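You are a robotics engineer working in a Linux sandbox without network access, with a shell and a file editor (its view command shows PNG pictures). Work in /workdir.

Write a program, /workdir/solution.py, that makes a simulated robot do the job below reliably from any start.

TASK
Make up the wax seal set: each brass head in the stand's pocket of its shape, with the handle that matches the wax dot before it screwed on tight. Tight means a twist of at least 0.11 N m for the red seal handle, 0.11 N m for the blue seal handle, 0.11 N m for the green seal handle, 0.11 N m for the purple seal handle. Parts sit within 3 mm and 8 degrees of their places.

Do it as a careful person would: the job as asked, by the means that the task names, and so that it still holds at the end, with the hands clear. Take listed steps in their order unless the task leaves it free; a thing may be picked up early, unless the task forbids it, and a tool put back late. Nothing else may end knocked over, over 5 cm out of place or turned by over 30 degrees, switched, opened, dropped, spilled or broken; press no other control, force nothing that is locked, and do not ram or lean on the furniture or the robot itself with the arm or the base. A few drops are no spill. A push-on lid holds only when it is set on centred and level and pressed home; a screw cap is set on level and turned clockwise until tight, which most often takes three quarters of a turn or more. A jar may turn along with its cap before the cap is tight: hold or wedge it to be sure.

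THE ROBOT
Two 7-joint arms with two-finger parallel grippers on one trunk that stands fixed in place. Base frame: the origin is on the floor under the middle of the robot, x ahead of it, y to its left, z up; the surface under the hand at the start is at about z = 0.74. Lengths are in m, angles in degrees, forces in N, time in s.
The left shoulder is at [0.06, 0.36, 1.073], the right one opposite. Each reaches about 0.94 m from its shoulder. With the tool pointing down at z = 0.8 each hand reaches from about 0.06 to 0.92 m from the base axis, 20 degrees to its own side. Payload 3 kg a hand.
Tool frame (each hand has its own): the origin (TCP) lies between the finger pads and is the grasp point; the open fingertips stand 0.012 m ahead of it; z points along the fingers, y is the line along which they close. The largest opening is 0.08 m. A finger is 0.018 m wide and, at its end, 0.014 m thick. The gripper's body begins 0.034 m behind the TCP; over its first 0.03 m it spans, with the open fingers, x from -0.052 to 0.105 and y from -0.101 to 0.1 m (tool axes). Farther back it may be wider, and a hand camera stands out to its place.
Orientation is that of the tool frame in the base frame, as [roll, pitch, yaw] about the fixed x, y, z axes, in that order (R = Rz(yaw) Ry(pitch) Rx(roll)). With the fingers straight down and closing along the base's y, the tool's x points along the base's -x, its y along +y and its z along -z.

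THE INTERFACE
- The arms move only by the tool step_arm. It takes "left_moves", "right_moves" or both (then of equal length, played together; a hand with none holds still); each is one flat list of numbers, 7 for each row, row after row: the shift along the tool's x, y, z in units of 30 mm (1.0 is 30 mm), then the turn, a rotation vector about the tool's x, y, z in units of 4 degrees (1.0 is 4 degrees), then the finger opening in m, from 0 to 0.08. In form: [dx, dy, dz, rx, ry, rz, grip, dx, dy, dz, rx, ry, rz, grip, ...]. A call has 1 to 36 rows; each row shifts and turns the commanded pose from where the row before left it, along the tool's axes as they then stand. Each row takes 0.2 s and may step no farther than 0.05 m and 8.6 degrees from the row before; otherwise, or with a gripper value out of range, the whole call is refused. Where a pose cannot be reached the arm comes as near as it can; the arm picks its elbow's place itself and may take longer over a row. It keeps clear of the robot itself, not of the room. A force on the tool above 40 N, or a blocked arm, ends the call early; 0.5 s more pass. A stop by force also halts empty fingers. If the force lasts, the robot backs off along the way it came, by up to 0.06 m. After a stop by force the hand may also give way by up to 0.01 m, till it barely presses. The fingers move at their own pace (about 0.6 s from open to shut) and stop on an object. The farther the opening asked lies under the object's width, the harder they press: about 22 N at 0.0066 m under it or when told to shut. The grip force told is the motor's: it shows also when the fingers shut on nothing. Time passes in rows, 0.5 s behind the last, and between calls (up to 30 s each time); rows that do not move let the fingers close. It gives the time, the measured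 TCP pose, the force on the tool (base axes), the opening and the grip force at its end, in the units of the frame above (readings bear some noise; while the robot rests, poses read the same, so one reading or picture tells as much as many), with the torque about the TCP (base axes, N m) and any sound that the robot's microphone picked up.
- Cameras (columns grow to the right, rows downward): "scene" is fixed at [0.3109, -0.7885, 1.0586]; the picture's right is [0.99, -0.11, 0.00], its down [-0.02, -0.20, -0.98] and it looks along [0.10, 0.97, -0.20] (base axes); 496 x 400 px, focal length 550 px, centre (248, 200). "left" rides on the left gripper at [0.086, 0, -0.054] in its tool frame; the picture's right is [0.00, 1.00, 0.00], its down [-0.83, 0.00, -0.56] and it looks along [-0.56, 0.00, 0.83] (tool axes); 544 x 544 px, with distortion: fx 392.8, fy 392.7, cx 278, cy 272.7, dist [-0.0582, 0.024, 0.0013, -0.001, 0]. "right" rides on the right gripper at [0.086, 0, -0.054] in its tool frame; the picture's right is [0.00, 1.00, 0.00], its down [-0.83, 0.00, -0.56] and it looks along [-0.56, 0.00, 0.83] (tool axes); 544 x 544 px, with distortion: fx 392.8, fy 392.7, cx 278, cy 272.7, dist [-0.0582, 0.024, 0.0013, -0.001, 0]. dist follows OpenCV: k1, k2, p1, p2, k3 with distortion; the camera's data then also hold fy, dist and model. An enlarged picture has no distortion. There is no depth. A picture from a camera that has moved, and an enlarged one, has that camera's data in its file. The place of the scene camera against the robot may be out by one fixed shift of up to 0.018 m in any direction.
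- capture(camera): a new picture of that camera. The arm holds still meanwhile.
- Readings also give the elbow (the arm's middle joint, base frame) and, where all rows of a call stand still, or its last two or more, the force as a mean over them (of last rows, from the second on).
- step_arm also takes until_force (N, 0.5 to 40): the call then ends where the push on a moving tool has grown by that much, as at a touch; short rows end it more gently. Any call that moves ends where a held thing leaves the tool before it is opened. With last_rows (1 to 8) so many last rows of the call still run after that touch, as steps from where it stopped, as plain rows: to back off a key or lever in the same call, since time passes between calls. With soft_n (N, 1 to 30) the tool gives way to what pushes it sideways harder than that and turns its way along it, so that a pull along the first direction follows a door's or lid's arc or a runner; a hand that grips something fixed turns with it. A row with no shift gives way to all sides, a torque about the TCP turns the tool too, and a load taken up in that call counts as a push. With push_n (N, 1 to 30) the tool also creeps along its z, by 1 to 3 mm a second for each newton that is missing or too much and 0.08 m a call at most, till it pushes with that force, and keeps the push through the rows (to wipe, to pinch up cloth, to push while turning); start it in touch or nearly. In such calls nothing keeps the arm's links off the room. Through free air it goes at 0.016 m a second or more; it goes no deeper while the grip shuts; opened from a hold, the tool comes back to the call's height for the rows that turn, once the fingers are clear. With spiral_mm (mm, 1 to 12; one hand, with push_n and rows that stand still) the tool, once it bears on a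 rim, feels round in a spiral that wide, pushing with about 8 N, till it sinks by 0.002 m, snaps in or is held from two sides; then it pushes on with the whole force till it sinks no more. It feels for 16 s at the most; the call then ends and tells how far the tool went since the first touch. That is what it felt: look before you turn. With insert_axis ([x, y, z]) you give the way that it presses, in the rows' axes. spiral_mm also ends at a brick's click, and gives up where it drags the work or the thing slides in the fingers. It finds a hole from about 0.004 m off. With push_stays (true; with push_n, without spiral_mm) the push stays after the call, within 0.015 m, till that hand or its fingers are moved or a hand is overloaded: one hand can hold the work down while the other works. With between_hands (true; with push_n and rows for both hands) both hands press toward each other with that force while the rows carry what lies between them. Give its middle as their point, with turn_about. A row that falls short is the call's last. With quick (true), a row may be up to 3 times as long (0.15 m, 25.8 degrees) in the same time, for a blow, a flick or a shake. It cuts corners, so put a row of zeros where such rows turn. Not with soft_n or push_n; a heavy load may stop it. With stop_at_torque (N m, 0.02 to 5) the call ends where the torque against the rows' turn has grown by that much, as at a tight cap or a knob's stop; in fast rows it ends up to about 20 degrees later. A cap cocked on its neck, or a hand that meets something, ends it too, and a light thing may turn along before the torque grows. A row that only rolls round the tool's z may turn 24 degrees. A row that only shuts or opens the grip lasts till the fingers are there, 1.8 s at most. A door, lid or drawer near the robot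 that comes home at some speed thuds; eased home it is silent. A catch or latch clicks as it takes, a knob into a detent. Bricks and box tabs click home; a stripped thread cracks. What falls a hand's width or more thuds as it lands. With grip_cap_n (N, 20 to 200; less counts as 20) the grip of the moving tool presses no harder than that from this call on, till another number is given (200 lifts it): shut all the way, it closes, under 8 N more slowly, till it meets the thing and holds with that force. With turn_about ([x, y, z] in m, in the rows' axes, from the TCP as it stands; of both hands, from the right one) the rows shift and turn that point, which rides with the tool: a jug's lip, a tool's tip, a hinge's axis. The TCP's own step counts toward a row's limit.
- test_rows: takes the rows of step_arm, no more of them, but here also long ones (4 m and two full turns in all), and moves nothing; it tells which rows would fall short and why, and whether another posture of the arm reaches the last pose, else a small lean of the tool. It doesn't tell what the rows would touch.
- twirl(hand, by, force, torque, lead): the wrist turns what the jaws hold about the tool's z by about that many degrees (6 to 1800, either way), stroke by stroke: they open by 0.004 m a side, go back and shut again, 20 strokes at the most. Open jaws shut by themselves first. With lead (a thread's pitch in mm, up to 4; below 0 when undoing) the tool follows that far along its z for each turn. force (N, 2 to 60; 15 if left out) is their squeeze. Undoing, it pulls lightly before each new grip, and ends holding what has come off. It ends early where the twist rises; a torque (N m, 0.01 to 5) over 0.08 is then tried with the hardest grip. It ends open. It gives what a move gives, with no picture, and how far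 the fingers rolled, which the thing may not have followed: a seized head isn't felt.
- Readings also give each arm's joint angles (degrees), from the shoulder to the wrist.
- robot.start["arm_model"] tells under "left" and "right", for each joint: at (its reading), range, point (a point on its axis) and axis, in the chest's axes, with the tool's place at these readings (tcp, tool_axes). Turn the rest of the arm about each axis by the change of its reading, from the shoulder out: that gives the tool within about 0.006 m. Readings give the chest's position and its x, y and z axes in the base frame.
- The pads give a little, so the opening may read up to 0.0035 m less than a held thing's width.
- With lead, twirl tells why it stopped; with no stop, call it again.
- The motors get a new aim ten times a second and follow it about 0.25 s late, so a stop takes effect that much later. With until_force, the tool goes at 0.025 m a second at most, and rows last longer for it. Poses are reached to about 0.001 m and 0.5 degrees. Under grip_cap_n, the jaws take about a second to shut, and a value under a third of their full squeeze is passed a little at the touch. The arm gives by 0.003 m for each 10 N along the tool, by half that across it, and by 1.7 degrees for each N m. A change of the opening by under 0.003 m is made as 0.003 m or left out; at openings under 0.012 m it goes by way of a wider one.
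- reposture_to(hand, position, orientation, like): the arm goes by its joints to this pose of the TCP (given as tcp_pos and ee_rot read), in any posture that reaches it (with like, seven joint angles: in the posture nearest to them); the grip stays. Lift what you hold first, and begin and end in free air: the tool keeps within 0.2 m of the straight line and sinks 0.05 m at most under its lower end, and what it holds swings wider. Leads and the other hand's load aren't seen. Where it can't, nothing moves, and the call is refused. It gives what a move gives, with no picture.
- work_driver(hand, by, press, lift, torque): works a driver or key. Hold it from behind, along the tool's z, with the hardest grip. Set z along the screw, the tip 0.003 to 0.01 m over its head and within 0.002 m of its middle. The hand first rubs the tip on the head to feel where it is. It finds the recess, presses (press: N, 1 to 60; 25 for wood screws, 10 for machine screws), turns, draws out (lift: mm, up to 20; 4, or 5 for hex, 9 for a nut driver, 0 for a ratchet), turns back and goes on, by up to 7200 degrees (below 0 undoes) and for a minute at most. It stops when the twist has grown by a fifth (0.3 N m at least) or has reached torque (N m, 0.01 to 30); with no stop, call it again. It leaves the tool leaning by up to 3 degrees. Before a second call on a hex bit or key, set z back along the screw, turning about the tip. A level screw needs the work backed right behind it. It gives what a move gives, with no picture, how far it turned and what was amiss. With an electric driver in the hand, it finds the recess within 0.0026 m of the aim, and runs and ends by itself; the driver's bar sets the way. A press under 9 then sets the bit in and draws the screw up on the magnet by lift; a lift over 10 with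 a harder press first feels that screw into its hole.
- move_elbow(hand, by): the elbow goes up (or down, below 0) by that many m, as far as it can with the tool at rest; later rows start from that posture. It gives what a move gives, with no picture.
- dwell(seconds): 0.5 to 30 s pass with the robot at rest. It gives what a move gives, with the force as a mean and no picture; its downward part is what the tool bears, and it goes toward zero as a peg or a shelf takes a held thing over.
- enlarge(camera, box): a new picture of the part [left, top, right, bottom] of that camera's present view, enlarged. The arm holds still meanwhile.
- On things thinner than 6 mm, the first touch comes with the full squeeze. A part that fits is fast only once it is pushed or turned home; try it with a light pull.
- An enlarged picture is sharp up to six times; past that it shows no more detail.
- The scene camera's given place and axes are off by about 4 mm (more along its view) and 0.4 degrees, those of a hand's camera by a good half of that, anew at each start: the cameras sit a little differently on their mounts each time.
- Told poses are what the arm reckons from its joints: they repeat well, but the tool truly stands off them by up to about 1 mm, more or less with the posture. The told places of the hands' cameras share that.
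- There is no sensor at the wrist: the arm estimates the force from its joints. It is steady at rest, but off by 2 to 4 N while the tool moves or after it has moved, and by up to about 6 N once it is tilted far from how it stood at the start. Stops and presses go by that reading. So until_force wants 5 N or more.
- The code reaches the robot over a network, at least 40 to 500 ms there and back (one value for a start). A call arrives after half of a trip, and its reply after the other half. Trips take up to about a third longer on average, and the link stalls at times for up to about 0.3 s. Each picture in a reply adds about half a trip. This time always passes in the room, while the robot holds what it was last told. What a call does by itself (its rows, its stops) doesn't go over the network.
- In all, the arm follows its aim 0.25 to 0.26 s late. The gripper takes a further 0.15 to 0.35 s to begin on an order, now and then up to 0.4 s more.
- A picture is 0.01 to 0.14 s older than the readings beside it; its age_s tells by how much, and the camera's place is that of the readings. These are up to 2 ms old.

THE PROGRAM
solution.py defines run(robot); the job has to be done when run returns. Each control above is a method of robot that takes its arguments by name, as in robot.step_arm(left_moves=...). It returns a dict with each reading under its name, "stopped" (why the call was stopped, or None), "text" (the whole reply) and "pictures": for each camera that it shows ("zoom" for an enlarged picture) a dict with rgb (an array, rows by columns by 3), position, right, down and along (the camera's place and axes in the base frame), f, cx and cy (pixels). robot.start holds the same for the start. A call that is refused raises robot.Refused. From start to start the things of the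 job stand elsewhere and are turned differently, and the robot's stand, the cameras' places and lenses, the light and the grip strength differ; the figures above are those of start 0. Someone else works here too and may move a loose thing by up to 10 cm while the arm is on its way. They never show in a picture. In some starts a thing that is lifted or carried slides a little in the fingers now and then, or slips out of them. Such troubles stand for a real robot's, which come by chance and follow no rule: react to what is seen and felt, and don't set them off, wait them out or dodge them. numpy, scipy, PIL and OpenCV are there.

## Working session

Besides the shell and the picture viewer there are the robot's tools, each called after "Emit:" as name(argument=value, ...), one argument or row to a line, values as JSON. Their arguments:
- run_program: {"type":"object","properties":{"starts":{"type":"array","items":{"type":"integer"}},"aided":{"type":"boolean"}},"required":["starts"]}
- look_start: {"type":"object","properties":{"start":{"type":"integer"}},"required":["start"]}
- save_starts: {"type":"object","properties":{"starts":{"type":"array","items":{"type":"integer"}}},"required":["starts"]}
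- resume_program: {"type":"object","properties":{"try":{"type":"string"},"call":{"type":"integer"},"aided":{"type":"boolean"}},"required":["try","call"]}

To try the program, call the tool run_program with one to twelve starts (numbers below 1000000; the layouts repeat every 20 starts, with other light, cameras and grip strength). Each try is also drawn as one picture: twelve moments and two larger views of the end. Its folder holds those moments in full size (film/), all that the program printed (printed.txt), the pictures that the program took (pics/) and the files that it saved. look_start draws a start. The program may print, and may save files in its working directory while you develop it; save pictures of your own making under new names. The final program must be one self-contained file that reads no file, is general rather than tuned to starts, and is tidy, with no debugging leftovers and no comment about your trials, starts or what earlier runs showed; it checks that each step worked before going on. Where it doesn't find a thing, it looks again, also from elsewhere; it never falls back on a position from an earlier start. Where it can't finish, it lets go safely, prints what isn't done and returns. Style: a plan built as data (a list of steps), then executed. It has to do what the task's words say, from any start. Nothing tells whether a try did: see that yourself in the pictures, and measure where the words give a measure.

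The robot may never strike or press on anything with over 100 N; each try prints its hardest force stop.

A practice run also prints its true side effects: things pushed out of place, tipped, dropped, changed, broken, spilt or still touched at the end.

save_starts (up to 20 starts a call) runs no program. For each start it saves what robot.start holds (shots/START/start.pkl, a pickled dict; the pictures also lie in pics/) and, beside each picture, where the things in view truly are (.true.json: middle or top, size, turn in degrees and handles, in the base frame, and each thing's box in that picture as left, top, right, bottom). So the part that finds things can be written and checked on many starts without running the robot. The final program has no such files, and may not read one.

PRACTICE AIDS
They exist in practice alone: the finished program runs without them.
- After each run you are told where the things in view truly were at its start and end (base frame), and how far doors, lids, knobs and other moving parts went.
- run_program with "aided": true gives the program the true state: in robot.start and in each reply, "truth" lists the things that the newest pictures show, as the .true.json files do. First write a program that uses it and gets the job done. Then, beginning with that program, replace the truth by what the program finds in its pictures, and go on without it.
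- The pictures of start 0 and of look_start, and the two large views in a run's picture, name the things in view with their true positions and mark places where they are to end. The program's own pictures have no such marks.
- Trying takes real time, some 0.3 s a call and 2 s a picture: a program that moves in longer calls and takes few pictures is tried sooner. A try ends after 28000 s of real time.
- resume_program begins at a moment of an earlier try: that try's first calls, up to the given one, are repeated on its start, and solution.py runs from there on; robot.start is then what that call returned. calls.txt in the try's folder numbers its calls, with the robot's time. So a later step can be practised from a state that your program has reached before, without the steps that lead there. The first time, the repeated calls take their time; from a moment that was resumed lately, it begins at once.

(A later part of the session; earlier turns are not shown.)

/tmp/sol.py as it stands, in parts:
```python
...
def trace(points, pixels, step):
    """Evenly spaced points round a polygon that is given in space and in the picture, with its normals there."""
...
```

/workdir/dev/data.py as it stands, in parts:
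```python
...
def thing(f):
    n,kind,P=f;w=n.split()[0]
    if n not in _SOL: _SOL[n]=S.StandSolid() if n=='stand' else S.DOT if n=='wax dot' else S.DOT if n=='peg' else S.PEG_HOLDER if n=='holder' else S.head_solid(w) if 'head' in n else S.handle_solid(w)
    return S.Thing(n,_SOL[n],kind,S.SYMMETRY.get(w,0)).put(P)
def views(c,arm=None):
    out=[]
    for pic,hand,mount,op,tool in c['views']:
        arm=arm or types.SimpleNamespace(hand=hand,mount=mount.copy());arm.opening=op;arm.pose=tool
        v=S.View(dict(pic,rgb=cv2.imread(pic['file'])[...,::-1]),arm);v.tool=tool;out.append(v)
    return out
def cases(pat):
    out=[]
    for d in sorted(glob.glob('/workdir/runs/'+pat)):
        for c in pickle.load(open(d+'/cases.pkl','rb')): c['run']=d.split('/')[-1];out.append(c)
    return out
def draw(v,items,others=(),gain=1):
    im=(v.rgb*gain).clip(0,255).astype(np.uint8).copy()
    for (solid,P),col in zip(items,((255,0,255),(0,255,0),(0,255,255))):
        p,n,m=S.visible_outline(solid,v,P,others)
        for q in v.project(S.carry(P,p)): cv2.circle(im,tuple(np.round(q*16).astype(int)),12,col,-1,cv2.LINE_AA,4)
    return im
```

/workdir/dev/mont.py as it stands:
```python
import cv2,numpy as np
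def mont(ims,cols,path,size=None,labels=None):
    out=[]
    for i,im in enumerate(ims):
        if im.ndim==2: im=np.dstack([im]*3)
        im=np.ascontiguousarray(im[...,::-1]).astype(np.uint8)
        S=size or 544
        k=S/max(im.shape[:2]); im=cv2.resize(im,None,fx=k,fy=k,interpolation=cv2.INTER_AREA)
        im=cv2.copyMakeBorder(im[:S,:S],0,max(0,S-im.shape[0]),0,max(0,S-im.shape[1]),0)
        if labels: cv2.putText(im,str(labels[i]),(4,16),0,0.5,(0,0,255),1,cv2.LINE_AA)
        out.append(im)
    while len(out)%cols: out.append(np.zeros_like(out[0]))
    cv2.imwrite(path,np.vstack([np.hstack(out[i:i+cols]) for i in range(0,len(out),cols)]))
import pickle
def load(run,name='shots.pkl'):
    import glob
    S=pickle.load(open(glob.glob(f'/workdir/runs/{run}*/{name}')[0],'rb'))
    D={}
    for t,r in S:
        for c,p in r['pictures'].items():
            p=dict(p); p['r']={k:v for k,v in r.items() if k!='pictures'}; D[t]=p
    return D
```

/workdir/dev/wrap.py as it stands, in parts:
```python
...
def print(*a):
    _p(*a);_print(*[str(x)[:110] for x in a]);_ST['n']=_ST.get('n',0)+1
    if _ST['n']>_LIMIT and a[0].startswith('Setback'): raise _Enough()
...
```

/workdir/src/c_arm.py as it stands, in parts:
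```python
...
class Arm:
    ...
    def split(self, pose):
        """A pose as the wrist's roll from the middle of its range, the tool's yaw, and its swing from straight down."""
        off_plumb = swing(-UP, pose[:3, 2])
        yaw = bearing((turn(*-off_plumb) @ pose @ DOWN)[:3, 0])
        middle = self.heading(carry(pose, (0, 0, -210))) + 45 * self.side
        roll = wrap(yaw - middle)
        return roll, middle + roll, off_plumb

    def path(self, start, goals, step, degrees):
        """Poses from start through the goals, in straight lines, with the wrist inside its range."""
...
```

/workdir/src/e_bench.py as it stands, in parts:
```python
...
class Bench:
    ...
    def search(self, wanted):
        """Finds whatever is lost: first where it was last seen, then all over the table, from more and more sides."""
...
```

```bash
cd /workdir && ls runs | tail -20; for s in 37 33; do echo == $s; grep -n -B6 -A6 Setback runs/019_start$s/trace.txt | grep -v twirl | cut -c1-190; done
```

```text
017_start12
017_start24
017_start30
017_start31
017_start33
018_start22
018_start25
018_start26
018_start29
018_start35
018_start37
018_start38
019_start0
019_start1
019_start22
019_start25
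019_start31
019_start33
019_start35
019_start37
== 37
27- 120  225   follow stand  1.00 [-0.17 -0.06  0.71 -0.1  -0.09 -0.04] true-err [0.3 0.5 4. ] yaw -0 tilt 0
28- 120  225   check hexagon head 0.96 [-0.09 -0.13  0.    0.    0.    0.4 ] true-err [ 0.7 -0.  -0.2] yaw 0 tilt 0 home
29- 122  225 MOVE heart head left -> mat take [710. 117. 758.] roll 62 lean 10 s 668 put [643. -19. 767.] roll -30 lean 30 s 673 rest 7 g 0.0 op 42 cpu 0.6
30- 124  230   check heart head 0.92 [ 0.15 -0.21  0.35  0.5  -0.52  1.91] true-err [0.8 0.4 0.2] yaw 2 tilt 26 
31- 131  237   ease 6 [-0.4  -0.19 -0.29  0.01  0.28  0.41]
32- 133  240 STOP stopped in row 5 (left hand): the held thing left the tool; the commanded pose is now the measured one
33: 133  240 Setback: the left hand stopped (the held thing left the tool).
34- 139  253 inspect [710. 117. 790.] 0.95 ('heart head', 'tilt 0.1 z 739.9', 'true-err [ 0.6  0.4 -0.3] yaw -0 tilt 0')
35- 143  262 inspect [730. 106. 755.] 0.00 None
36- 145  262 MOVE heart head left -> stand take [730. 105. 769.] roll -4 lean 0 s 722 put [523. -17. 797.] roll -97 lean 0 s 600 rest 0 g 0.0 op 28 cpu 0.1
37- 147  267   check heart head 0.96 [ 0.09 -0.43  0.    0.    0.   -0.31] true-err [ 0.6  0.8 -0.2] yaw -0 tilt 0 
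38- 154  275   ease 6 [-0.3   0.35  0.1  -0.3   0.2   0.13]
39- 156  278 STOP stopped in row 6 (left hand): the held thing left the tool; the commanded pose is now the measured one
40: 156  278 Setback: the left hand stopped (the held thing left the tool).
41- 162  289 inspect [729. 106. 794.] 0.97 ('heart head', 'tilt 1.2 z 740.3', 'true-err [0.7 0.4 0. ] yaw -0 tilt 0')
42- 166  299 inspect [725. 121. 755.] 0.00 None
43- 168  299 MOVE square head left -> stand take [491. 332. 778.] roll 24 lean 0 s 440 put [507. -69. 797.] roll 57 lean 0 s 623 rest 0 g 0.0 op 28 cpu 0.1
44- 170  303   check square head 0.82 [ 0.97 -0.28  0.    0.    0.   -0.71] true-err [ 0.8 -0.8 -0.2] yaw -1 tilt 0 
45- 180  313   ease 9 [-0.09 -0.23  0.2   0.1  -0.1  -0.3 ]
46- 185  322   follow square head held 0.94 [ 0.55 -0.22  0.92  0.24  1.05 -0.44] true-err [-0.  0.  2.] yaw 1 tilt 0
--
139- 441 1067   check hexagon head 0.97 [-0.49  0.43  0.    0.    0.   -0.12] true-err [-1.5  0.8 -0.2] yaw 0 tilt 0 home
140- 450 1076   ease 9 [ 0.19 -0.16 -0.04 -0.18  0.23 -0.44]
141- 451 1077 STOP stopped in row 2 (right hand): the force on the tool changed by as much as was asked; the commanded pose now lies on the row's line, as far along as t
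142- 451 1077   let go [-0.03 -0.47  0.47 -0.18  0.23 -0.44] F [-1.4 -1.1  1. ] op 27.7
143- 457 1083   follow stand  0.78 [-1.68 -0.32 -2.23  1.52 -3.23 -1.37] true-err [-3.   0.6  1. ] yaw -1 tilt 0
144- 457 1083   check hexagon head 0.90 [ 1.82  1.36  0.14  0.08  0.04 -1.42] true-err [-1.6  1.5 -1.7] yaw -1 tilt 0 home
145: 457 1083 Setback: the green handle is not where it was.
146- 463 1096 inspect [534.  36. 834.] 0.86 ('green handle', 'tilt 0.4 z 795.8', 'true-err [-0.2  0.8 -1. ] yaw 0 tilt 0')
147- 466 1099   follow stand  0.62 [ 0.86  0.16  1.47  0.42 -1.75 -0.37] true-err [-2.1  0.8  2.5] yaw -1 tilt 0
148: 466 1099 Setback: the stand is not where it was.
149- 485 1142 calib 0.91 [-0.92  0.81 -2.11 -0.02  0.18 -0.1 ] [541.79   6.25 774.8    0.06   0.12  73.75]
150- 495 1171 calib 0.94 [-2.02 -0.57  1.3  -0.25  0.06  0.45] [540.61   6.79 775.01   0.23   0.21  73.17]
151- 498 1175   follow stand  0.91 [-0.08 -0.32  0.05  0.21  0.14 -0.07] true-err [-1.5  0.5  3.3] yaw 0 tilt 0
152- 498 1175   check hexagon head 0.47 [ 0. -0.  0.  0.  0.  0.] true-err [ 0.5  1.7 -0.2] yaw -1 tilt 0 home
153- 498 1175   gap 7.44 share 0.83 [  0.    -0.    28.94   0.    -0.   -65.89] head [ 2.14 -0.91  0.   -0.    0.   -0.85] true-err [0.5 1.7 0.1] yaw 0 tilt 0
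154- 511 1189   ease 12 [-0.06 -0.05 -0.26  0.1   0.    0.16]
== 33
9-  57  148 inspect [604. 405. 762.] 0.97 ('heart head', 'tilt 0.6 z 748.6', 'true-err [ 0.  -0.3 -0.7] yaw 0 tilt 0')
10-  61  158 inspect [533. 406. 762.] 0.98 ('hexagon head', 'tilt 0.6 z 748.5', 'true-err [ 0.4 -0.4 -0.7] yaw 0 tilt 0')
11-  63  158 MOVE heart head left -> stand take [607. 406. 778.] roll -3 lean 0 s 555 put [584.  63. 797.] roll -0 lean 0 s 605 rest 0 g 0.0 op 28 cpu 0.1
12-  65  164   check heart head 0.96 [-0.11 -0.17  0.    0.    0.   -0.  ] true-err [ 0.5 -1.  -0.2] yaw 0 tilt 0 
13-  72  173   ease 6 [-0.01  0.1  -0.1  -0.2  -0.1  -0.04]
14-  74  176 STOP stopped in row 5 (left hand): the held thing left the tool; the commanded pose is now the measured one
15:  74  176 Setback: the left hand stopped (the held thing left the tool).
16-  80  187 inspect [607. 405. 796.] 0.95 ('heart head', 'tilt 0.7 z 748.6', 'true-err [ 0.1 -0.1 -0.6] yaw 0 tilt 0')
17-  84  198 inspect [608. 405. 764.] 0.13 ('heart head', 'tilt 3.8 z 775.9', 'true-err [ 3.1 -0.6 26.6] yaw 14 tilt 0')
18-  86  198 MOVE heart head left -> stand take [607. 406. 778.] roll -3 lean 0 s 555 put [584.  63. 797.] roll -0 lean 0 s 605 rest 0 g 0.0 op 28 cpu 0.1
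19-  88  203   check heart head 0.96 [-0.06 -0.27  0.    0.    0.   -0.08] true-err [ 0.6 -0.9 -0.2] yaw 0 tilt 0 
20-  95  212   ease 6 [ 0.4  -0.06  0.   -0.1  -0.1  -0.09]
21- 100  220   follow heart head held 0.87 [1.01 0.22 0.13 0.07 0.46 0.06] true-err [-0.  -0.3 -0.5] yaw 0 tilt 0
--
34- 145  272   follow stand  1.00 [-0.15 -0.02 -0.57 -0.58  0.18 -0.  ] true-err [0.3 0.3 2.7] yaw 0 tilt 0
35- 145  272   check hexagon head 0.96 [-0.18 -0.29  0.    0.    0.    0.37] true-err [ 0.2  0.1 -0.2] yaw 0 tilt 0 home
36- 147  272 MOVE square head left -> stand take [573. 354. 778.] roll 19 lean 0 s 520 put [531.  49. 797.] roll 4 lean 0 s 568 rest 0 g 0.0 op 28 cpu 0.1
37- 149  277   check square head 1.00 [ 0.1  -0.05  0.    0.    0.    0.34] true-err [-0.2  0.5 -0.2] yaw 0 tilt 0 
38- 162  291   ease 12 [-0.2  -0.07 -0.1  -0.   -0.1  -0.06]
39- 165  297 STOP stopped in row 11 (left hand): the held thing left the tool; the commanded pose is now the measured one
40: 165  297 Setback: the left hand stopped (the held thing left the tool).
41- 171  308 inspect [546. 152. 816.] 0.99 ('square head', 'tilt 1.4 z 748.8', 'true-err [-0.7  0.4 -0.4] yaw 0 tilt 0')
42- 175  318 inspect [549. 192. 764.] 0.00 None
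43- 177  318 MOVE square head left -> stand take [549. 192. 778.] roll -5 lean 0 s 524 put [531.  49. 797.] roll -11 lean 0 s 568 rest 0 g 0.0 op 28 cpu 0.1
44- 179  323   check square head 0.04 [ 0.  0.  0.  0.  0. -0.] true-err [-41.7 -70.6  -0.2] yaw 9 tilt 0 
45: 179  323 Setback: the square head is not where it was.
46- 185  334 inspect [549. 192. 764.] 0.96 ('square head', 'tilt 1.2 z 748.7', 'true-err [-0.5 -0.2 -0.6] yaw 0 tilt 0')
47- 189  343 inspect [590. 263. 764.] 0.00 None
48- 191  343 MOVE oval head left -> stand take [709. 395. 778.] roll -33 lean 0 s 655 put [690.  93. 797.] roll -7 lean 0 s 687 rest 0 g 0.0 op 28 cpu 0.1
49- 193  349   check oval head 0.88 [ 0.22 -0.36  0.    0.    0.    0.33] true-err [-0.2  0.3 -0.2] yaw 0 tilt 0 
50- 203  360   ease 9 [-0.51  0.06  0.    0.1  -0.1   0.21]
51- 208  368   follow oval head held 0.91 [ 0.75  0.27  0.29  0.25 -0.27  3.11] true-err [-0.2  0.2  0.3] yaw 1 tilt 0
--
55- 221  382   follow stand  0.99 [-0.13 -0.08  0.06 -0.1   0.29  0.06] true-err [0.2 0.3 3.3] yaw 0 tilt 0
56- 221  382   check oval head 0.95 [ 0.14 -0.33  0.    0.    0.   -0.57] true-err [ 0.1  0.3 -0.2] yaw 1 tilt 0 home
57- 223  382 MOVE square head left -> stand take [590. 263. 778.] roll 22 lean 0 s 546 put [531.  49. 797.] roll 34 lean 0 s 568 rest 0 g 0.0 op 28 cpu 0.1
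58- 225  386   check square head 1.00 [0.26 0.01 0.   0.   0.   0.14] true-err [-0.3 -0.2 -0.2] yaw 0 tilt 0 
59- 232  395   ease 6 [ 0.31 -0.5  -0.4   0.1   0.1   0.04]
60- 234  398 STOP stopped in row 5 (left hand): the held thing left the tool; the commanded pose is now the measured one
61: 234  398 Setback: the left hand stopped (the held thing left the tool).
62- 240  409 inspect [591. 263. 795.] 1.00 ('square head', 'tilt 0.7 z 748.1', 'true-err [ 0.4  0.2 -1.2] yaw -0 tilt 0')
63- 244  419 inspect [587. 259. 764.] 0.21 ('square head', 'tilt 6.4 z 776.8', 'true-err [ 3.8  3.4 27.4] yaw -0 tilt 0')
64- 246  419 MOVE square head left -> stand take [587. 259. 778.] roll -17 lean 0 s 544 put [531.  49. 797.] roll -11 lean 0 s 568 rest 0 g 0.0 op 28 cpu 0.1
65- 248  425   check square head 0.81 [-0.32 -0.22  0.    0.    0.   -0.56] true-err [ 0.1 -0.1 -0.2] yaw -1 tilt 0 
66- 255  433   ease 6 [ 0.06 -0.35  0.2  -0.2  -0.    0.14]
67- 260  440   follow square head held 0.83 [-0.47  0.39  0.82  3.16  0.55  4.47] true-err [ 0.1 -0.4 -0.8] yaw -5 tilt 0
68- 260  440   follow stand  1.00 [ 0.09  0.6  -0.99 -0.37  0.21  0.02] true-err [0.3 0.9 2.3] yaw 0 tilt 0
69- 266  447   ease 6 [-0.13 -0.    0.49 -0.16 -0.03  0.23]
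70- 267  448 STOP stopped in row 4 (left hand): the force on the tool changed by as much as was asked; the commanded pose now lies on the row's line, as far along as th
71- 270  450   follow square head held 0.82 [-0.08  0.03 -0.29  0.03  0.09 -0.07] true-err [-0.3 -0.1 -0.6] yaw -5 tilt 3
72- 270  450   follow stand  1.00 [ 0.01 -0.03 -0.93 -0.45  0.24 -0.03] true-err [0.4 0.9 2.3] yaw 0 tilt 0
73- 281  461 STOP stopped in row 1 (left hand): the held thing left the tool; the commanded pose is now the measured one
74: 281  461 Setback: the left hand stopped (the held thing left the tool).
75- 287  472 inspect [531.  50. 796.] 0.97 ('square head', 'tilt 0.7 z 767.9', 'true-err [-0.2 -0.1 -0.3] yaw 0 tilt 0')
76- 290  478 MOVE red handle right -> square head take [ 644. -139.  823.] roll 26 lean 0 s 625 put [531.  50. 858.] roll 4 lean 0 s 624 rest 0 g 0.0 op 38 cpu 0.4
77- 292  483   check red handle 0.99 [0.29 0.52 0.   0.   0.   0.26] true-err [-0.2 -0.   0.2] yaw 0 tilt 0 
78- 302  494   ease 9 [-0.02 -0.2   0.4   0.    0.    0.26]
79- 307  500   follow red handle held 0.93 [-0.03 -0.17 -0.22 -0.58 -0.01 -1.96] true-err [-0.6 -0.3  0.1] yaw 0 tilt 0
80- 307  500   follow stand  0.92 [-0.45 -1.15 -0.43  0.57  0.28 -0.23] true-err [-0.  -0.2  2.8] yaw 0 tilt 0
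```

```bash
cd /workdir && cat dev/replay.py dev/data.py; ls runs/019_start37; ls runs/019_start37/pics | wc -l; df -h /workdir | tail -1
```

```text
"""Replays a recorded run with that run's own solution.py, and stores the arguments of each follow/recognise call."""
import sys,glob,pickle,types,copy,os,re
import numpy as np,cv2
class Done(BaseException): pass
class Fake:
    class Refused(Exception): pass
    def __init__(s,d):
        s.log=pickle.load(open(d+'/log.pkl','rb'));s.start=s.log[0][2];s.i=0
        s.pics=sorted(glob.glob(d+'/pics/*_zoom.png'),key=lambda f:int(os.path.basename(f).split('_')[0]));s.k=0
    def __getattr__(s,n):
        def f(**k):
            s.i+=1
            if s.i>=len(s.log): raise Done()
            m,_,r=s.log[s.i]
            if m!=n: print('diverged at',s.i,m,n);raise Done()
            if isinstance(r,str): raise s.Refused(r)
            r=copy.deepcopy(r)
            if n=='enlarge': r['pictures']['zoom']['rgb']=cv2.imread(s.pics[s.k])[...,::-1].copy();r['pictures']['zoom']['file']=s.pics[s.k];s.k+=1
            return r
        return f
def freeze(t): return (t.name,t.kind,None if t.pose is None else t.pose.copy())
def replay(d):
    M=types.ModuleType('M');exec(compile(open(d+'/solution.py').read(),d+'/solution.py','exec'),M.__dict__);M._ST['offline']=True;M._print=lambda *a:None
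    rb=Fake(d);cases=[];vi=M.View.__init__
    def init(s,p,a): vi(s,p,a);s.pic={k:v for k,v in p.items() if k!='rgb'};s.op=a.opening;s.tool=a.pose
    M.View.__init__=init
    def vs(views): return [(v.pic,v.arm.hand,v.arm.mount.copy(),v.op,v.tool) for v in views]
    def tr(): return copy.deepcopy(M._ST['R'].truth)
    fo,re_,fi=M.follow,M.recognise,M.fit
    def follow(t,views,others,*a,**k):
        r=fo(t,views,others,*a,**k);cases.append(dict(fn='follow',call=rb.i,thing=freeze(t),views=vs(views),others=[freeze(o) for o in others],args=a,kw=k,out=r,truth=tr()));return r
    def recognise(things,views,place,others):
        r=re_(things,views,place,others);cases.append(dict(fn='recognise',call=rb.i,things=[t.name for t in things],views=vs(views),place=place,others=[freeze(o) for o in others],out=(r[0],r[1] and r[1].name,r[2]),truth=tr()));return r
    def fit(solid,views,guess,*a,**k):
        v=vs(views);r=fi(solid,views,guess,*a,**k)
        if k.get('calibrate'): cases.append(dict(fn='calib',call=rb.i,views=v,guess=guess,out=r,truth=tr()))
        if sys._getframe(1).f_code.co_name in('check','measure','thread_left'):
            L=sys._getframe(1).f_locals;cases.append(dict(fn=sys._getframe(1).f_code.co_name.replace('measure','check'),call=rb.i,thing=freeze(L.get('part') or L.get('handle')),views=v,others=[freeze(o) for o in a[1]],args=a[:1],kw=k,out=r,truth=tr()))
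        return r
    M.follow,M.recognise,M.fit=follow,recognise,fit
    try: M.run(rb)
    except Done: pass
    pickle.dump(cases,open(d+'/cases.pkl','wb'));return M,cases
if __name__=='__main__':
    for d in sys.argv[1:]: M,c=replay(d);print(d,len(c),len(M._TR))
import sys,glob,pickle,types; sys.path.insert(0,'/workdir/dev')
from mont import mont
import numpy as np,cv2
np.set_printoptions(precision=2,suppress=True,linewidth=200)
S=types.ModuleType('S'); exec(compile(''.join(open(f).read() for f in sorted(glob.glob('/workdir/src/*.py'))),'/tmp/sol.py','exec'),S.__dict__)
open('/tmp/sol.py','w').write(''.join(open(f).read() for f in sorted(glob.glob('/workdir/src/*.py'))))
def sets(): return sorted(glob.glob('/workdir/runs/01[12]_start*'),key=lambda s:int(s.split('start')[1]))
def load(d):
    log=pickle.load(open(d+'/log.pkl','rb'));tags,truth=pickle.load(open(d+'/tags.pkl','rb'))
    rb=types.SimpleNamespace(start=log[0][2]);arms={h:S.Arm(rb,h,dict(rb.start)) for h in('left','right')};V={}
    for tag,i,h,T,op in tags:
        v=S.View(log[i][2]['pictures']['zoom'],arms[h]);v.tool=T;v.opening=op;v.fingers=S.Thing('f',S.Solid([S.box(*c.T) for c in S.finger_boxes(op)])).put(T);v.raw=log[i][2]['pictures']['zoom']['rgb'];V.setdefault(tag.replace(' seal',''),[]).append(v)
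    return V,{k.replace(' seal',''):t for k,t in truth.items()},arms

_SOL={}
def thing(f):
    n,kind,P=f;w=n.split()[0]
    if n not in _SOL: _SOL[n]=S.StandSolid() if n=='stand' else S.DOT if n=='wax dot' else S.DOT if n=='peg' else S.PEG_HOLDER if n=='holder' else S.head_solid(w) if 'head' in n else S.handle_solid(w)
    return S.Thing(n,_SOL[n],kind,S.SYMMETRY.get(w,0)).put(P)
def views(c,arm=None):
    out=[]
    for pic,hand,mount,op,tool in c['views']:
        arm=arm or types.SimpleNamespace(hand=hand,mount=mount.copy());arm.opening=op;arm.pose=tool
        v=S.View(dict(pic,rgb=cv2.imread(pic['file'])[...,::-1]),arm);v.tool=tool;out.append(v)
    return out
def cases(pat):
    out=[]
    for d in sorted(glob.glob('/workdir/runs/'+pat)):
        for c in pickle.load(open(d+'/cases.pkl','rb')): c['run']=d.split('/')[-1];out.append(c)
    return out
def draw(v,items,others=(),gain=1):
    im=(v.rgb*gain).clip(0,255).astype(np.uint8).copy()
    for (solid,P),col in zip(items,((255,0,255),(0,255,0),(0,255,255))):
        p,n,m=S.visible_outline(solid,v,P,others)
        for q in v.project(S.carry(P,p)): cv2.circle(im,tuple(np.round(q*16).astype(int)),12,col,-1,cv2.LINE_AA,4)
    return im
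calls.txt
film
film.png
log.pkl
pics
printed.txt
solution.py
trace.txt
226
/dev/vda        252G  2.8G   79G   4% /
```

```bash
cd /workdir && for s in 25; do echo == $s; grep -n -B6 -A12 Setback runs/019_start$s/trace.txt | grep -v twirl | cut -c1-170; done; sed -n 100,142p runs/019_start37/trace.txt | cut -c1-170
```

```text
== 25
18-  94  204   follow stand  1.00 [-0.08 -0.04 -0.46 -0.06 -0.27  0.04] true-err [-0.4  0.4  2.8] yaw -0 tilt 0
19-  94  204   check oval head 0.96 [-0.71  0.41  0.    0.    0.    1.07] true-err [-0.8 -0.  -0.2] yaw 1 tilt 0 home
20-  96  204 MOVE hexagon head left -> mat take [583.  56. 759.] roll 82 lean 20 s 671 put [532. 133. 765.] roll -19 lean 27 s 490 rest 0 g 0.5 op 37 cpu 0.5
21-  98  209   check hexagon head 0.87 [-0.09  0.04 -0.01  0.34  0.06  0.21] true-err [ 0.1  0.4 -0.5] yaw 20 tilt 46 
22- 114  226   ease 15 [-0.44 -0.44 -1.51 -0.09  0.01 -0.13]
23- 116  230 STOP stopped in row 6 (left hand): the held thing left the tool; the commanded pose is now the measured one
24: 116  230 Setback: the left hand stopped (the held thing left the tool).
25- 122  243 inspect [584.  56. 798.] 0.86 ('hexagon head', 'tilt 90.2 z 753.7', 'true-err [ 0.5 -0.1 -0.3] yaw 0 tilt 90')
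26- 126  254 inspect [620.  35. 754.] 0.00 None
27- 129  259 MOVE hexagon head right -> mat take [620.  38. 756.] roll 26 lean 10 s 683 put [529. 131. 767.] roll 77 lean 50 s 605 rest 30 g 0.5 op 37 cpu 0.3
28- 131  265   check hexagon head 0.99 [ 0.08 -0.3  -0.59  0.74 -0.34  0.18] true-err [ 0.6 -0.4 -0.9] yaw 0 tilt 90 
29- 138  273   ease 6 [ 0.44 -0.16 -0.48 -0.07 -0.05  0.24]
30- 140  276 STOP stopped in row 5 (right hand): the held thing left the tool; the commanded pose is now the measured one
31: 140  276 Setback: the right hand stopped (the held thing left the tool).
32- 147  295 inspect [620.  35. 784.] 0.85 ('hexagon head', 'tilt 91.2 z 751.8', 'true-err [ 0.3  0.3 -1.5] yaw -1 tilt 90')
33- 151  306 inspect [603.  89. 751.] 0.00 None
34- 153  306 MOVE heart head left -> stand take [514. -47. 778.] roll 53 lean 0 s 616 put [439. -21. 797.] roll 57 lean 0 s 541 rest 0 g 0.0 op 28 cpu 0.1
35- 155  310   check heart head 0.97 [-0.35  0.33  0.    0.    0.    0.04] true-err [-0.2 -0.5 -0.2] yaw 0 tilt 0 
36- 162  319   ease 6 [ 0.23  0.02 -0.1   0.1   0.    0.11]
37- 167  325   follow heart head held 0.84 [-0.63 -0.36 -0.19 -1.42  0.23  0.04] true-err [ 0.5 -0.3  0. ] yaw -0 tilt 2
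38- 167  325   follow stand  0.99 [ 0.52  0.17 -0.39 -0.06 -0.46 -0.04] true-err [0.1 0.5 2.9] yaw -0 tilt 0
39- 176  334   ease 9 [ 0.21 -0.12 -0.5   0.28  0.13 -0.22]
40- 177  336 STOP stopped in row 5 (left hand): the force on the tool changed by as much as was asked; the commanded pose now lies on the row's line, as far along as th
41- 177  336   let go [-0.34  0.35  7.89  0.28  0.13 -0.22] F [-0.3 -1.3  1.8] op 13.7
42- 183  342   follow stand  0.99 [ 0.14 -0.1  -0.64 -0.1  -0.44 -0.03] true-err [0.2 0.5 2.6] yaw -0 tilt 0
43- 183  342   check heart head 0.97 [-0.7   0.38  0.    0.    0.    2.42] true-err [-0.6  0.6 -0.2] yaw -1 tilt 0 home
44- 185  342 MOVE square head left -> stand take [445. 234. 778.] roll -24 lean 0 s 414 put [443.  34. 797.] roll 67 lean 0 s 507 rest 0 g 0.0 op 28 cpu 0.1
45- 187  347   check square head 0.94 [-0.31 -0.32  0.    0.    0.    0.9 ] true-err [-0.  -0.5 -0.2] yaw 0 tilt 0 
46- 194  356   ease 6 [ 0.17  0.22  0.1  -0.2   0.1  -0.14]
47- 197  361 STOP stopped in row 7 (left hand): the held thing left the tool; the commanded pose is now the measured one
48: 197  361 Setback: the left hand stopped (the held thing left the tool).
49- 203  372 inspect [443. 126. 815.] 0.97 ('square head', 'tilt 1.1 z 748.8', 'true-err [ 0.2 -0.1 -0.5] yaw 0 tilt 0')
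50- 207  382 inspect [443. 163. 764.] 0.00 None
51- 209  382 MOVE square head left -> stand take [443. 163. 778.] roll -6 lean 0 s 439 put [443.  34. 797.] roll 52 lean 0 s 507 rest 0 g 0.0 op 28 cpu 0.1
52- 211  388   check square head 0.99 [-0.04  0.08  0.    0.    0.    0.3 ] true-err [ 0.2  0.  -0.2] yaw 1 tilt 0 
53- 221  399   ease 9 [ 0.03 -0.21 -0.3   0.3  -0.1   0.03]
54- 226  406   follow square head held 0.89 [ 0.17 -0.33 -0.61 -0.47  0.14 -0.16] true-err [ 0.4 -0.4  0.3] yaw 1 tilt 1
55- 226  406   follow stand  0.92 [ 0.18  0.01 -0.2  -0.   -0.39  0.06] true-err [0.3 0.5 3. ] yaw -0 tilt 0
56- 232  413   ease 6 [ 0.03 -0.11 -0.32  0.03  0.04 -0.01]
57- 233  414   let go [-0.23 -0.39  8.69  0.03  0.04 -0.01] F [-1.8 -0.7  6.2] op 13.7
58- 239  420   follow stand  0.93 [ 0.3  -1.71 -2.13  0.   -2.47  0.05] true-err [ 0.5 -1.2  1.1] yaw -0 tilt 0
59- 239  420   check square head 0.86 [ 0.91  1.4   0.04 -0.   -0.    0.04] true-err [-0.  -0.6 -1.7] yaw 1 tilt 0 home
60- 241  420 MOVE hexagon head left -> mat take [605.  92. 760.] roll 108 lean 20 s 647 put [414. 160. 770.] roll -35 lean 20 s 426 rest 91 g 6.0 op 43 cpu 0.8
61- 243  426   check hexagon head 0.87 [ 0.13  0.15 -0.21 -0.66  0.14 -0.26] true-err [ 0.4  0.4 -1.7] yaw -1 tilt 90 
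62- 250  435   ease 6 [-0.49 -0.09 -0.39 -0.08  0.15 -0.1 ]
63- 253  442 STOP stopped in row 14 (left hand): the held thing left the tool; the commanded pose is now the measured one
64: 253  442 Setback: the left hand stopped (the held thing left the tool).
65- 259  454 inspect [518. 121. 795.] 0.86 ('hexagon head', 'tilt 90.6 z 761.1', 'true-err [ 0.4  0.5 -1.1] yaw 1 tilt 90')
66- 263  464 inspect [541. 119. 761.] 0.16 ('hexagon head', 'tilt 102.9 z 793.5', 'true-err [-22.4   4.3  28.2] yaw -13 tilt 90')
67- 265  464 MOVE hexagon head left -> mat take [544. 119. 767.] roll -96 lean 50 s 441 put [534. 138. 767.] roll -41 lean 30 s 521 rest 11 g 1.5 op 37 cpu 0.7
68- 268  475   check hexagon head 0.83 [-0.12 -0.12  0.66 -0.07  0.33  0.01] true-err [ 0.2  0.4 -0.4] yaw 0 tilt 90 
69- 275  483   ease 6 [0.07 0.58 0.27 0.15 0.23 0.03]
70- 280  496   let go [ -5.88 -19.13  -7.39  14.48 -66.14 -82.73] F [-1.5 -0.8  0.7] op 28.1
71- 288  510 inspect [532. 131. 770.] 0.98 ('hexagon head', 'tilt 0.8 z 748.8', 'true-err [ 0.4 -0.6 -0.5] yaw 0 tilt 0')
72- 290  510 MOVE hexagon head left -> stand take [533. 133. 778.] roll 1 lean 0 s 532 put [436. -77. 796.] roll 62 lean 2 s 575 rest 2 g 0.0 op 28 cpu 0.1
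73- 292  515   check hexagon head 0.98 [-0.11 -0.25  0.    0.    0.   -0.48] true-err [ 0.3 -0.8 -0.2] yaw 0 tilt 0 
74- 299  524   ease 6 [-0.13  0.09  0.    0.    0.1  -0.2 ]
75- 304  531   follow hexagon head held 0.89 [ 0.26  0.13 -0.18  0.    0.04 -0.3 ] true-err [ 0.9 -0.2 -0.3] yaw 1 tilt 2
76- 304  531   follow stand  0.99 [-0.4   1.66  1.87 -0.11  2.15 -0.09] true-err [0.1 0.4 3. ] yaw -0 tilt 0
--
129- 427 1011   check square head 0.96 [-0.33  0.21  0.    0.    0.    1.76] true-err [-0.3  0.4 -0.2] yaw -0 tilt 0 home
130- 427 1011   gap -1.07 share 0.94 [  0.     0.    20.43  -0.    -0.   -90.  ] head [  -0.45   -0.63    0.     -0.     -0.   -179.  ] true-err [-0.3  0.4 -1.4] yaw 0 ti
131- 429 1011 MOVE blue handle right -> heart head take [ 400. -313.  823.] roll -22 lean 0 s 346 put [440. -21. 858.] roll -72 lean 0 s 509 rest 0 g 0.0 op 38 cpu 0.3
132- 431 1017   check blue handle 0.85 [ 0.33 -0.05  0.    0.    0.   -1.84] true-err [ 0.4 -0.5  0.2] yaw 0 tilt 0 
133- 438 1026   ease 6 [ 0.06  0.04  0.5   0.2   0.1  -0.  ]
134- 443 1034   follow blue handle held 0.38 [14.54 -0.68 -2.67 -0.2  -4.67 -1.68] true-err [-12.5  -4.4  15.8] yaw 0 tilt 1
135: 443 1034 Setback: the blue handle has shifted in the fingers.
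136- 447 1044 STOP stopped in row 6 (right hand): the force on the tool changed by as much as was asked; the commanded pose now lies on the row's line, as far along as t
137- 447 1044   let go [-310.33  339.84   -0.6     0.06    0.09  -71.4 ] F [-0.7  1.   1.8] op 26.3
138- 458 1067 inspect [509. 134. 801.] 0.91 ('blue handle', 'tilt 0.0 z 749.3', 'true-err [0.3 0.2 0.5] yaw 0 tilt 0')
139- 460 1067 MOVE blue handle left -> heart head take [507. 133. 811.] roll 21 lean 0 s 504 put [440. -21. 858.] roll 60 lean 0 s 538 rest 0 g 0.0 op 38 cpu 0.3
140- 462 1072   check blue handle 0.97 [ 0.54 -0.65  0.    0.    0.    0.81] true-err [ 0.9 -0.4  0.2] yaw 0 tilt 0 
141- 469 1080   ease 6 [ 0.2  -0.07  0.4   0.2  -0.1  -0.15]
142- 474 1088   follow blue handle held 0.93 [ 0.86 -0.34 -0.43 -0.08 -0.11  2.58] true-err [ 0.   0.2 -0.5] yaw 0 tilt 0
143- 474 1088   follow stand  0.99 [-0.74  0.53 -0.23 -0.11  0.14 -0.05] true-err [ 0.1 -0.3  3. ] yaw -0 tilt 0
144- 474 1088   check heart head 0.94 [ 0.04 -0.26  0.    0.    0.    0.25] true-err [-0.6  0.5 -0.2] yaw 1 tilt 0 home
145- 483 1098   ease 9 [ 0.22  0.02 -0.33 -0.28  0.07 -0.18]
146- 484 1099   let go [ 0.23 -0.54  2.77 -0.28  0.07 -0.18] F [-0.4 -0.9  5.2] op 27.4
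147- 490 1105   follow stand  1.00 [-0.06 -0.17 -0.19 -0.06  0.13  0.01] true-err [ 0.  -0.5  3.1] yaw -0 tilt 0
 359  714 twirl 720 -> 720.0 : 5 [0.1, -0.7, 0.8] 0.0412
 361  762 twirl 720 -> 720.0 : 5 [0.8, -0.1, 0.1] 0.0412
 363  809 twirl 720 -> 720.0 : 5 [0.2, -1.4, 1.6] 0.0414
 365  828 STOP the twist at the wrist rose to the torque asked for
 365  828 twirl 720 -> 23.0 : 2 stopped: the twist at the wrist rose to the torque asked for [-0.6, -1.3, -0.2] 0.0412
 365  828   let go [ 0.38 -0.38  6.55  0.12  0.34 28.96] F [-0.6 -1.3 -0.2] op 41.2
 372  835   follow stand  0.87 [-0.38  0.12  0.22  0.05 -0.03 -0.04] true-err [-1.2  1.4  3.5] yaw 1 tilt 0
 372  835   check square head 0.95 [ 0.75 -0.15  0.    0.    0.    1.11] true-err [-1.2  1.4 -0.2] yaw -0 tilt 0 home
 372  835   gap -1.20 share 0.95 [  0.    -0.    20.3   -0.    -0.   -90.23] head [0.04 0.28 0.   0.   0.   1.06] true-err [-1.2  1.4 -1.5] yaw 0 tilt 0
 374  835 MOVE blue handle right -> heart head take [ 522. -269.  823.] roll 19 lean 0 s 473 put [523. -15. 858.] roll 66 lean 0 s 577 rest 0 g 0.0 op 38 cpu 0.3
 376  840   check blue handle 0.95 [ 0.48  0.06  0.    0.    0.   -0.51] true-err [-0.2  0.7  0.2] yaw 0 tilt 0 
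 383  848   ease 6 [ 0.24 -0.24 -0.1  -0.1   0.1   0.24]
 388  856   follow blue handle held 0.88 [ 2.14 -0.51 -2.09 -0.28 -0.85 -1.38] true-err [0.8 0.  2. ] yaw 0 tilt 0
 388  856   follow stand  0.93 [-0.12 -0.44 -0.01  0.09 -0.05 -0.01] true-err [-1.3  0.9  3.2] yaw 1 tilt 0
 388  856   check heart head 0.95 [-0.03 -0.13  0.    0.    0.    0.34] true-err [-0.4  1.  -0.2] yaw 0 tilt 0 home
 394  863   ease 6 [ 0.12  0.16 -0.42 -0.49 -0.25 -0.14]
 395  864 STOP stopped in row 3 (right hand): the force on the tool changed by as much as was asked; the commanded pose now lies on the row's line, as far along as t
 395  864   let go [ 0.53 -0.46  0.59 -0.39 -0.35 -0.14] F [ 0.6 -0.7  1. ] op 26.9
 401  870   follow stand  0.89 [-0.06  0.21 -0.04  0.14 -0.08 -0.02] true-err [-1.4  1.1  3.2] yaw 1 tilt 0
 401  870   check heart head 0.93 [ 0.28 -0.48 -0.    0.    0.    0.1 ] true-err [-1.2  0.7 -0.2] yaw -0 tilt 0 home
 401  870   gap 7.06 share 0.94 [ 0.   -0.   28.56  0.    0.    0.13] head [ 0.32 -0.7   0.    0.    0.   -0.08] true-err [-1.   0.9 -0.2] yaw 0 tilt 0
 404  872   follow stand  0.91 [ 0.03  0.07  0.06  0.15 -0.06 -0.  ] true-err [-1.4  1.2  3.3] yaw 1 tilt 0
 404  872   check heart head 0.95 [-0.02  0.06  0.    0.    0.   -0.16] true-err [-1.2  0.8 -0.2] yaw -1 tilt 0 home
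 404  872   gap 7.33 share 0.91 [-0.    0.   28.83  0.    0.    0.13] head [ 0.38 -0.66  0.    0.    0.   -0.24] true-err [-1.  1.  0.] yaw 0 tilt 0
 411  881   ease 6 [-0.09  0.1   0.33  0.1   0.3  -0.06]
 412  924 twirl 720 -> 720.0 : 5 [-0.6, 0.4, 1.0] 0.0409
 414  973 twirl 720 -> 720.0 : 5 [-2.0, 1.2, -0.7] 0.0409
 416 1021 twirl 720 -> 720.0 : 5 [-0.6, -1.1, 0.0] 0.0409
 418 1038 STOP the twist at the wrist rose to the torque asked for
 418 1038 twirl 720 -> 2.0 : 2 stopped: the twist at the wrist rose to the torque asked for [0.8, -0.5, 1.6] 0.0403
 418 1038   let go [-0.86  0.57  6.63 -0.06 -0.31 13.44] F [ 0.8 -0.5  1.6] op 40.3
 425 1046   follow stand  0.96 [ 0.2  -0.16  0.15  0.11  0.14  0.05] true-err [-1.2  1.   3.4] yaw 1 tilt 0
 425 1046   check heart head 0.93 [-0.97  0.07  0.    0.    0.   -1.46] true-err [-0.9  0.7 -0.2] yaw -0 tilt 0 home
 425 1046   gap -0.20 share 0.93 [ 0.    0.   21.3   0.    0.    0.13] head [ 0.19  0.29  0.    0.    0.   -1.7 ] true-err [-0.7  0.9 -0.5] yaw 0 tilt 0
 427 1046 MOVE green handle right -> hexagon head take [ 587. -274.  823.] roll 31 lean 0 s 535 put [538.  36. 858.] roll 65 lean 0 s 621 rest 0 g 0.0 op 38 cpu 0.2
 429 1050   check green handle 0.92 [0.13 0.38 0.   0.   0.   1.23] true-err [-0.2  1.6  0.2] yaw 0 tilt 0 
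 436 1058   ease 6 [-0.17  0.1  -0.3  -0.1   0.1   0.12]
 441 1067   follow green handle held 0.88 [ 2.57  0.15 -2.19 -0.18 -0.87 -0.78] true-err [ 0.8 -0.5  2.3] yaw 0 tilt 0
 441 1067   follow stand  0.98 [-0.1  -0.01 -0.1   0.04 -0.12 -0.01] true-err [-1.3  1.   3.1] yaw 1 tilt 0
 441 1067   check hexagon head 0.97 [-0.49  0.43  0.    0.    0.   -0.12] true-err [-1.5  0.8 -0.2] yaw 0 tilt 0 home
 450 1076   ease 9 [ 0.19 -0.16 -0.04 -0.18  0.23 -0.44]
 451 1077 STOP stopped in row 2 (right hand): the force on the tool changed by as much as was asked; the commanded pose now lies on the row's line, as far along as t
 451 1077   let go [-0.03 -0.47  0.47 -0.18  0.23 -0.44] F [-1.4 -1.1  1. ] op 27.7
```

```bash
cd /workdir && export OMP_NUM_THREADS=1; (timeout 560 python3 dev/replay.py runs/019_start37 runs/019_start25 runs/019_start33 runs/019_start1 > /tmp/r1.txt 2>&1 &  timeout 560 python3 dev/replay.py runs/019_start0 runs/019_start22 runs/019_start31 runs/019_start35 > /tmp/r2.txt 2>&1; wait); cat /tmp/r1.txt /tmp/r2.txt
```

```text
runs/019_start37 92 164
runs/019_start25 99 188
runs/019_start33 95 172
runs/019_start1 113 407
runs/019_start0 96 174
runs/019_start22 82 144
runs/019_start31 115 268
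runs/019_start35 78 134
```

```bash
cd /workdir && export OMP_NUM_THREADS=1; cat dev/mont.py; cat > /tmp/a.py <<'E'
import sys;sys.path.insert(0,'dev')
from data import *
C=cases('019_start37');ims=[]
for c in C:
    if c['call'] in(457,466) and c['fn']=='follow':
        V=views(c);t=thing(c['thing']);O=[thing(o) for o in c['others']]
        for v in V: ims.append(draw(v,[(t.solid,t.pose),(t.solid,c['out'][0])],O))
cv2.imwrite('v/a1.png',np.vstack([np.hstack(ims[:2]),np.hstack(ims[2:4])])[...,::-1])
E
python3 /tmp/a.py
```

```text
import cv2,numpy as np
def mont(ims,cols,path,size=None,labels=None):
    out=[]
    for i,im in enumerate(ims):
        if im.ndim==2: im=np.dstack([im]*3)
        im=np.ascontiguousarray(im[...,::-1]).astype(np.uint8)
        S=size or 544
        k=S/max(im.shape[:2]); im=cv2.resize(im,None,fx=k,fy=k,interpolation=cv2.INTER_AREA)
        im=cv2.copyMakeBorder(im[:S,:S],0,max(0,S-im.shape[0]),0,max(0,S-im.shape[1]),0)
        if labels: cv2.putText(im,str(labels[i]),(4,16),0,0.5,(0,0,255),1,cv2.LINE_AA)
        out.append(im)
    while len(out)%cols: out.append(np.zeros_like(out[0]))
    cv2.imwrite(path,np.vstack([np.hstack(out[i:i+cols]) for i in range(0,len(out),cols)]))
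import pickle
def load(run,name='shots.pkl'):
    import glob
    S=pickle.load(open(glob.glob(f'/workdir/runs/{run}*/{name}')[0],'rb'))
    D={}
    for t,r in S:
        for c,p in r['pictures'].items():
            p=dict(p); p['r']={k:v for k,v in r.items() if k!='pictures'}; D[t]=p
    return D
```

View /workdir/v/a1.png

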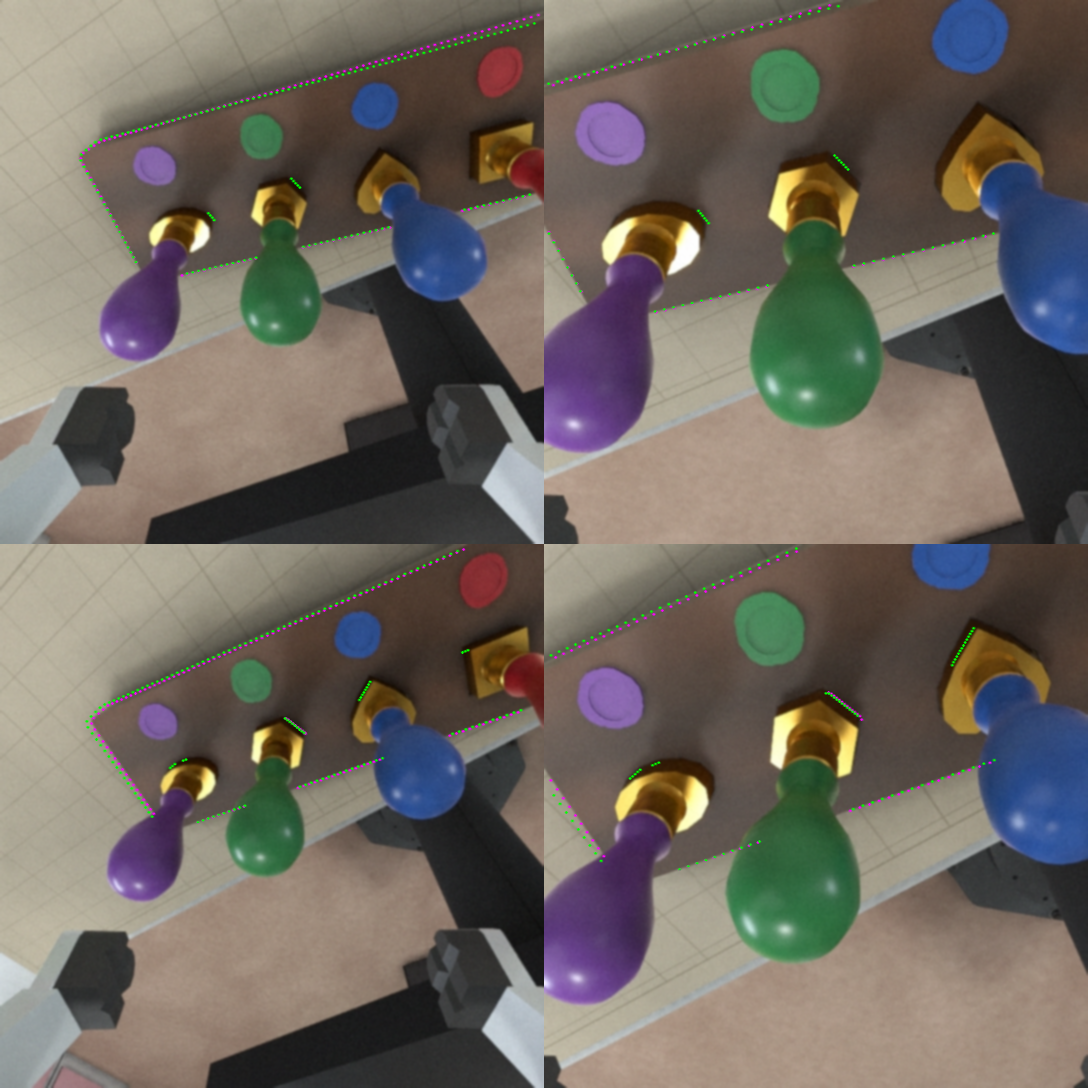

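```bash
cd /workdir && cat > /tmp/tw.py <<'E'
import re,glob,sys
for f in sorted(glob.glob('runs/%s/trace.txt'%sys.argv[1])):
    out=[];cur=[]
    for l in open(f):
        m=re.search(r'twirl \d+ -> (-?[\d.]+)',l)
        if m: cur.append('%d%s'%(float(m[1]),'T' if 'torque asked' in l else '?' if 'stopped' in l else ''))
        m=re.search(r'gap (-?[\d.]+) share ([\d.]+)',l)
        if m:
            if cur: out.append('['+' '.join(cur[:7])+(' ..%d'%len(cur) if len(cur)>7 else '')+']');cur=[];out.append(m[1]+'\n   ')
            else: out.append(m[1])
    print(f.split('/')[1],'\n   ',' '.join(out).rstrip())
E
python3 /tmp/tw.py '019*'; cat dev/rel.py
```

```text
019_start0 
    5.72 5.77 [720 720 720 23T] -1.97
    6.76 7.39 [720 720 720 20T] -0.48
    5.92 7.45 [720 720 720 23T] 0.20
    5.56 7.75 [720 720 720 2T] 0.05
019_start1 
    6.52 6.18 [720 720 678T 39T 55T 39T 55T ..16] -0.90
    -0.78 [55T 55T 55T 55T 55T 55T 55T ..36] -0.96
    6.10 7.36 [720 720 720 55T 55T 55T 56T ..15] -0.99
    0.55 [55T 55T 55T 55T 55T 56T 55T ..36] 5.73
    5.47 [720 720 720 29T] -1.40
    6.51 6.14 [720 720 720 29T] -0.82
    -1.38 [55T 55T 55T 55T 55T 55T 56T ..8] -1.16
    3.38
019_start22 
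    6.52 6.59 [720 720 720 22T] -0.95
    7.39 7.34 [720 720 720 18T] -1.02
    7.15 7.50 [720 720 720 2T] -0.85
    7.72 6.58 [720 720 720 2T] -1.16
019_start25 
    6.64 6.94 [720 720 681T 18T] -1.25
    5.43 7.43 [720 720 680T 12T] -1.07
    6.43 6.79 [720 720 681T 22T] -1.72
    6.08 6.12 [720 720 720 22T] -1.21
019_start31 
    6.42 7.52 [720 720 720 45T 39T 39T 39T ..12] -1.40
    [12T] 0.75
    7.39 6.11 [720 720 710T 50T 39T 39T 11T] -2.75
    6.27 4.17 [720 720 720 49T 55T 55T 55T ..15] -2.89
    -3.02 [39T 12T] -3.02
    6.72 6.53 [720 720 720 30T] -2.34
019_start33 
    6.44 8.62 [720 720 720 2T] -0.47
    5.93 5.64 [720 720 720 8T] -2.50
    6.35 5.14 [720 720 720 2T] -2.84
    6.29 4.86 [720 720 720 2T] -2.53
019_start35 
    7.19 6.19 [720 720 693T 12T] -1.08
    6.29 6.06 [720 720 720 11T] -2.68
019_start37 
    7.24 6.69 [720 720 720 29T] -1.18
    6.88 6.35 [720 720 720 23T] -1.20
    7.06 7.33 [720 720 720 2T] -0.20
    7.44 [720 720 720 2T] -0.33
import pickle,glob,sys
for d in sorted(glob.glob('/workdir/runs/'+sys.argv[1])):
    log=pickle.load(open(d+'/log.pkl','rb'));T={};first={};out=[];rolled=0
    def rel():
        r={}
        for n,t in T.items():
            if n.endswith('seal handle'):
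                for m,u in T.items():
                    if m.endswith('head') and abs(u['centre'][0]-t['centre'][0])+abs(u['centre'][1]-t['centre'][1])<.006 and t['centre'][2]-u['centre'][2]<.0545: r[n[:3]+m[:3]]=(t['yaw']-u['yaw'],round(1e3*(t['centre'][2]-u['centre'][2]),1),(u['yaw']-T['wax seal stand']['yaw']+15)%30-15)
        return r
    for n,k,r in log:
        if isinstance(r,str): continue
        if n=='twirl':
            for a,b in rel().items(): first.setdefault(a,b)
        for t in r.get('truth') or []: T[t['name']]=t
    print(d[-11:],[(a,round((first[a][0]-b[0])%360+1800),first[a][1],b[1],b[2]) for a,b in rel().items() if a in first])
```

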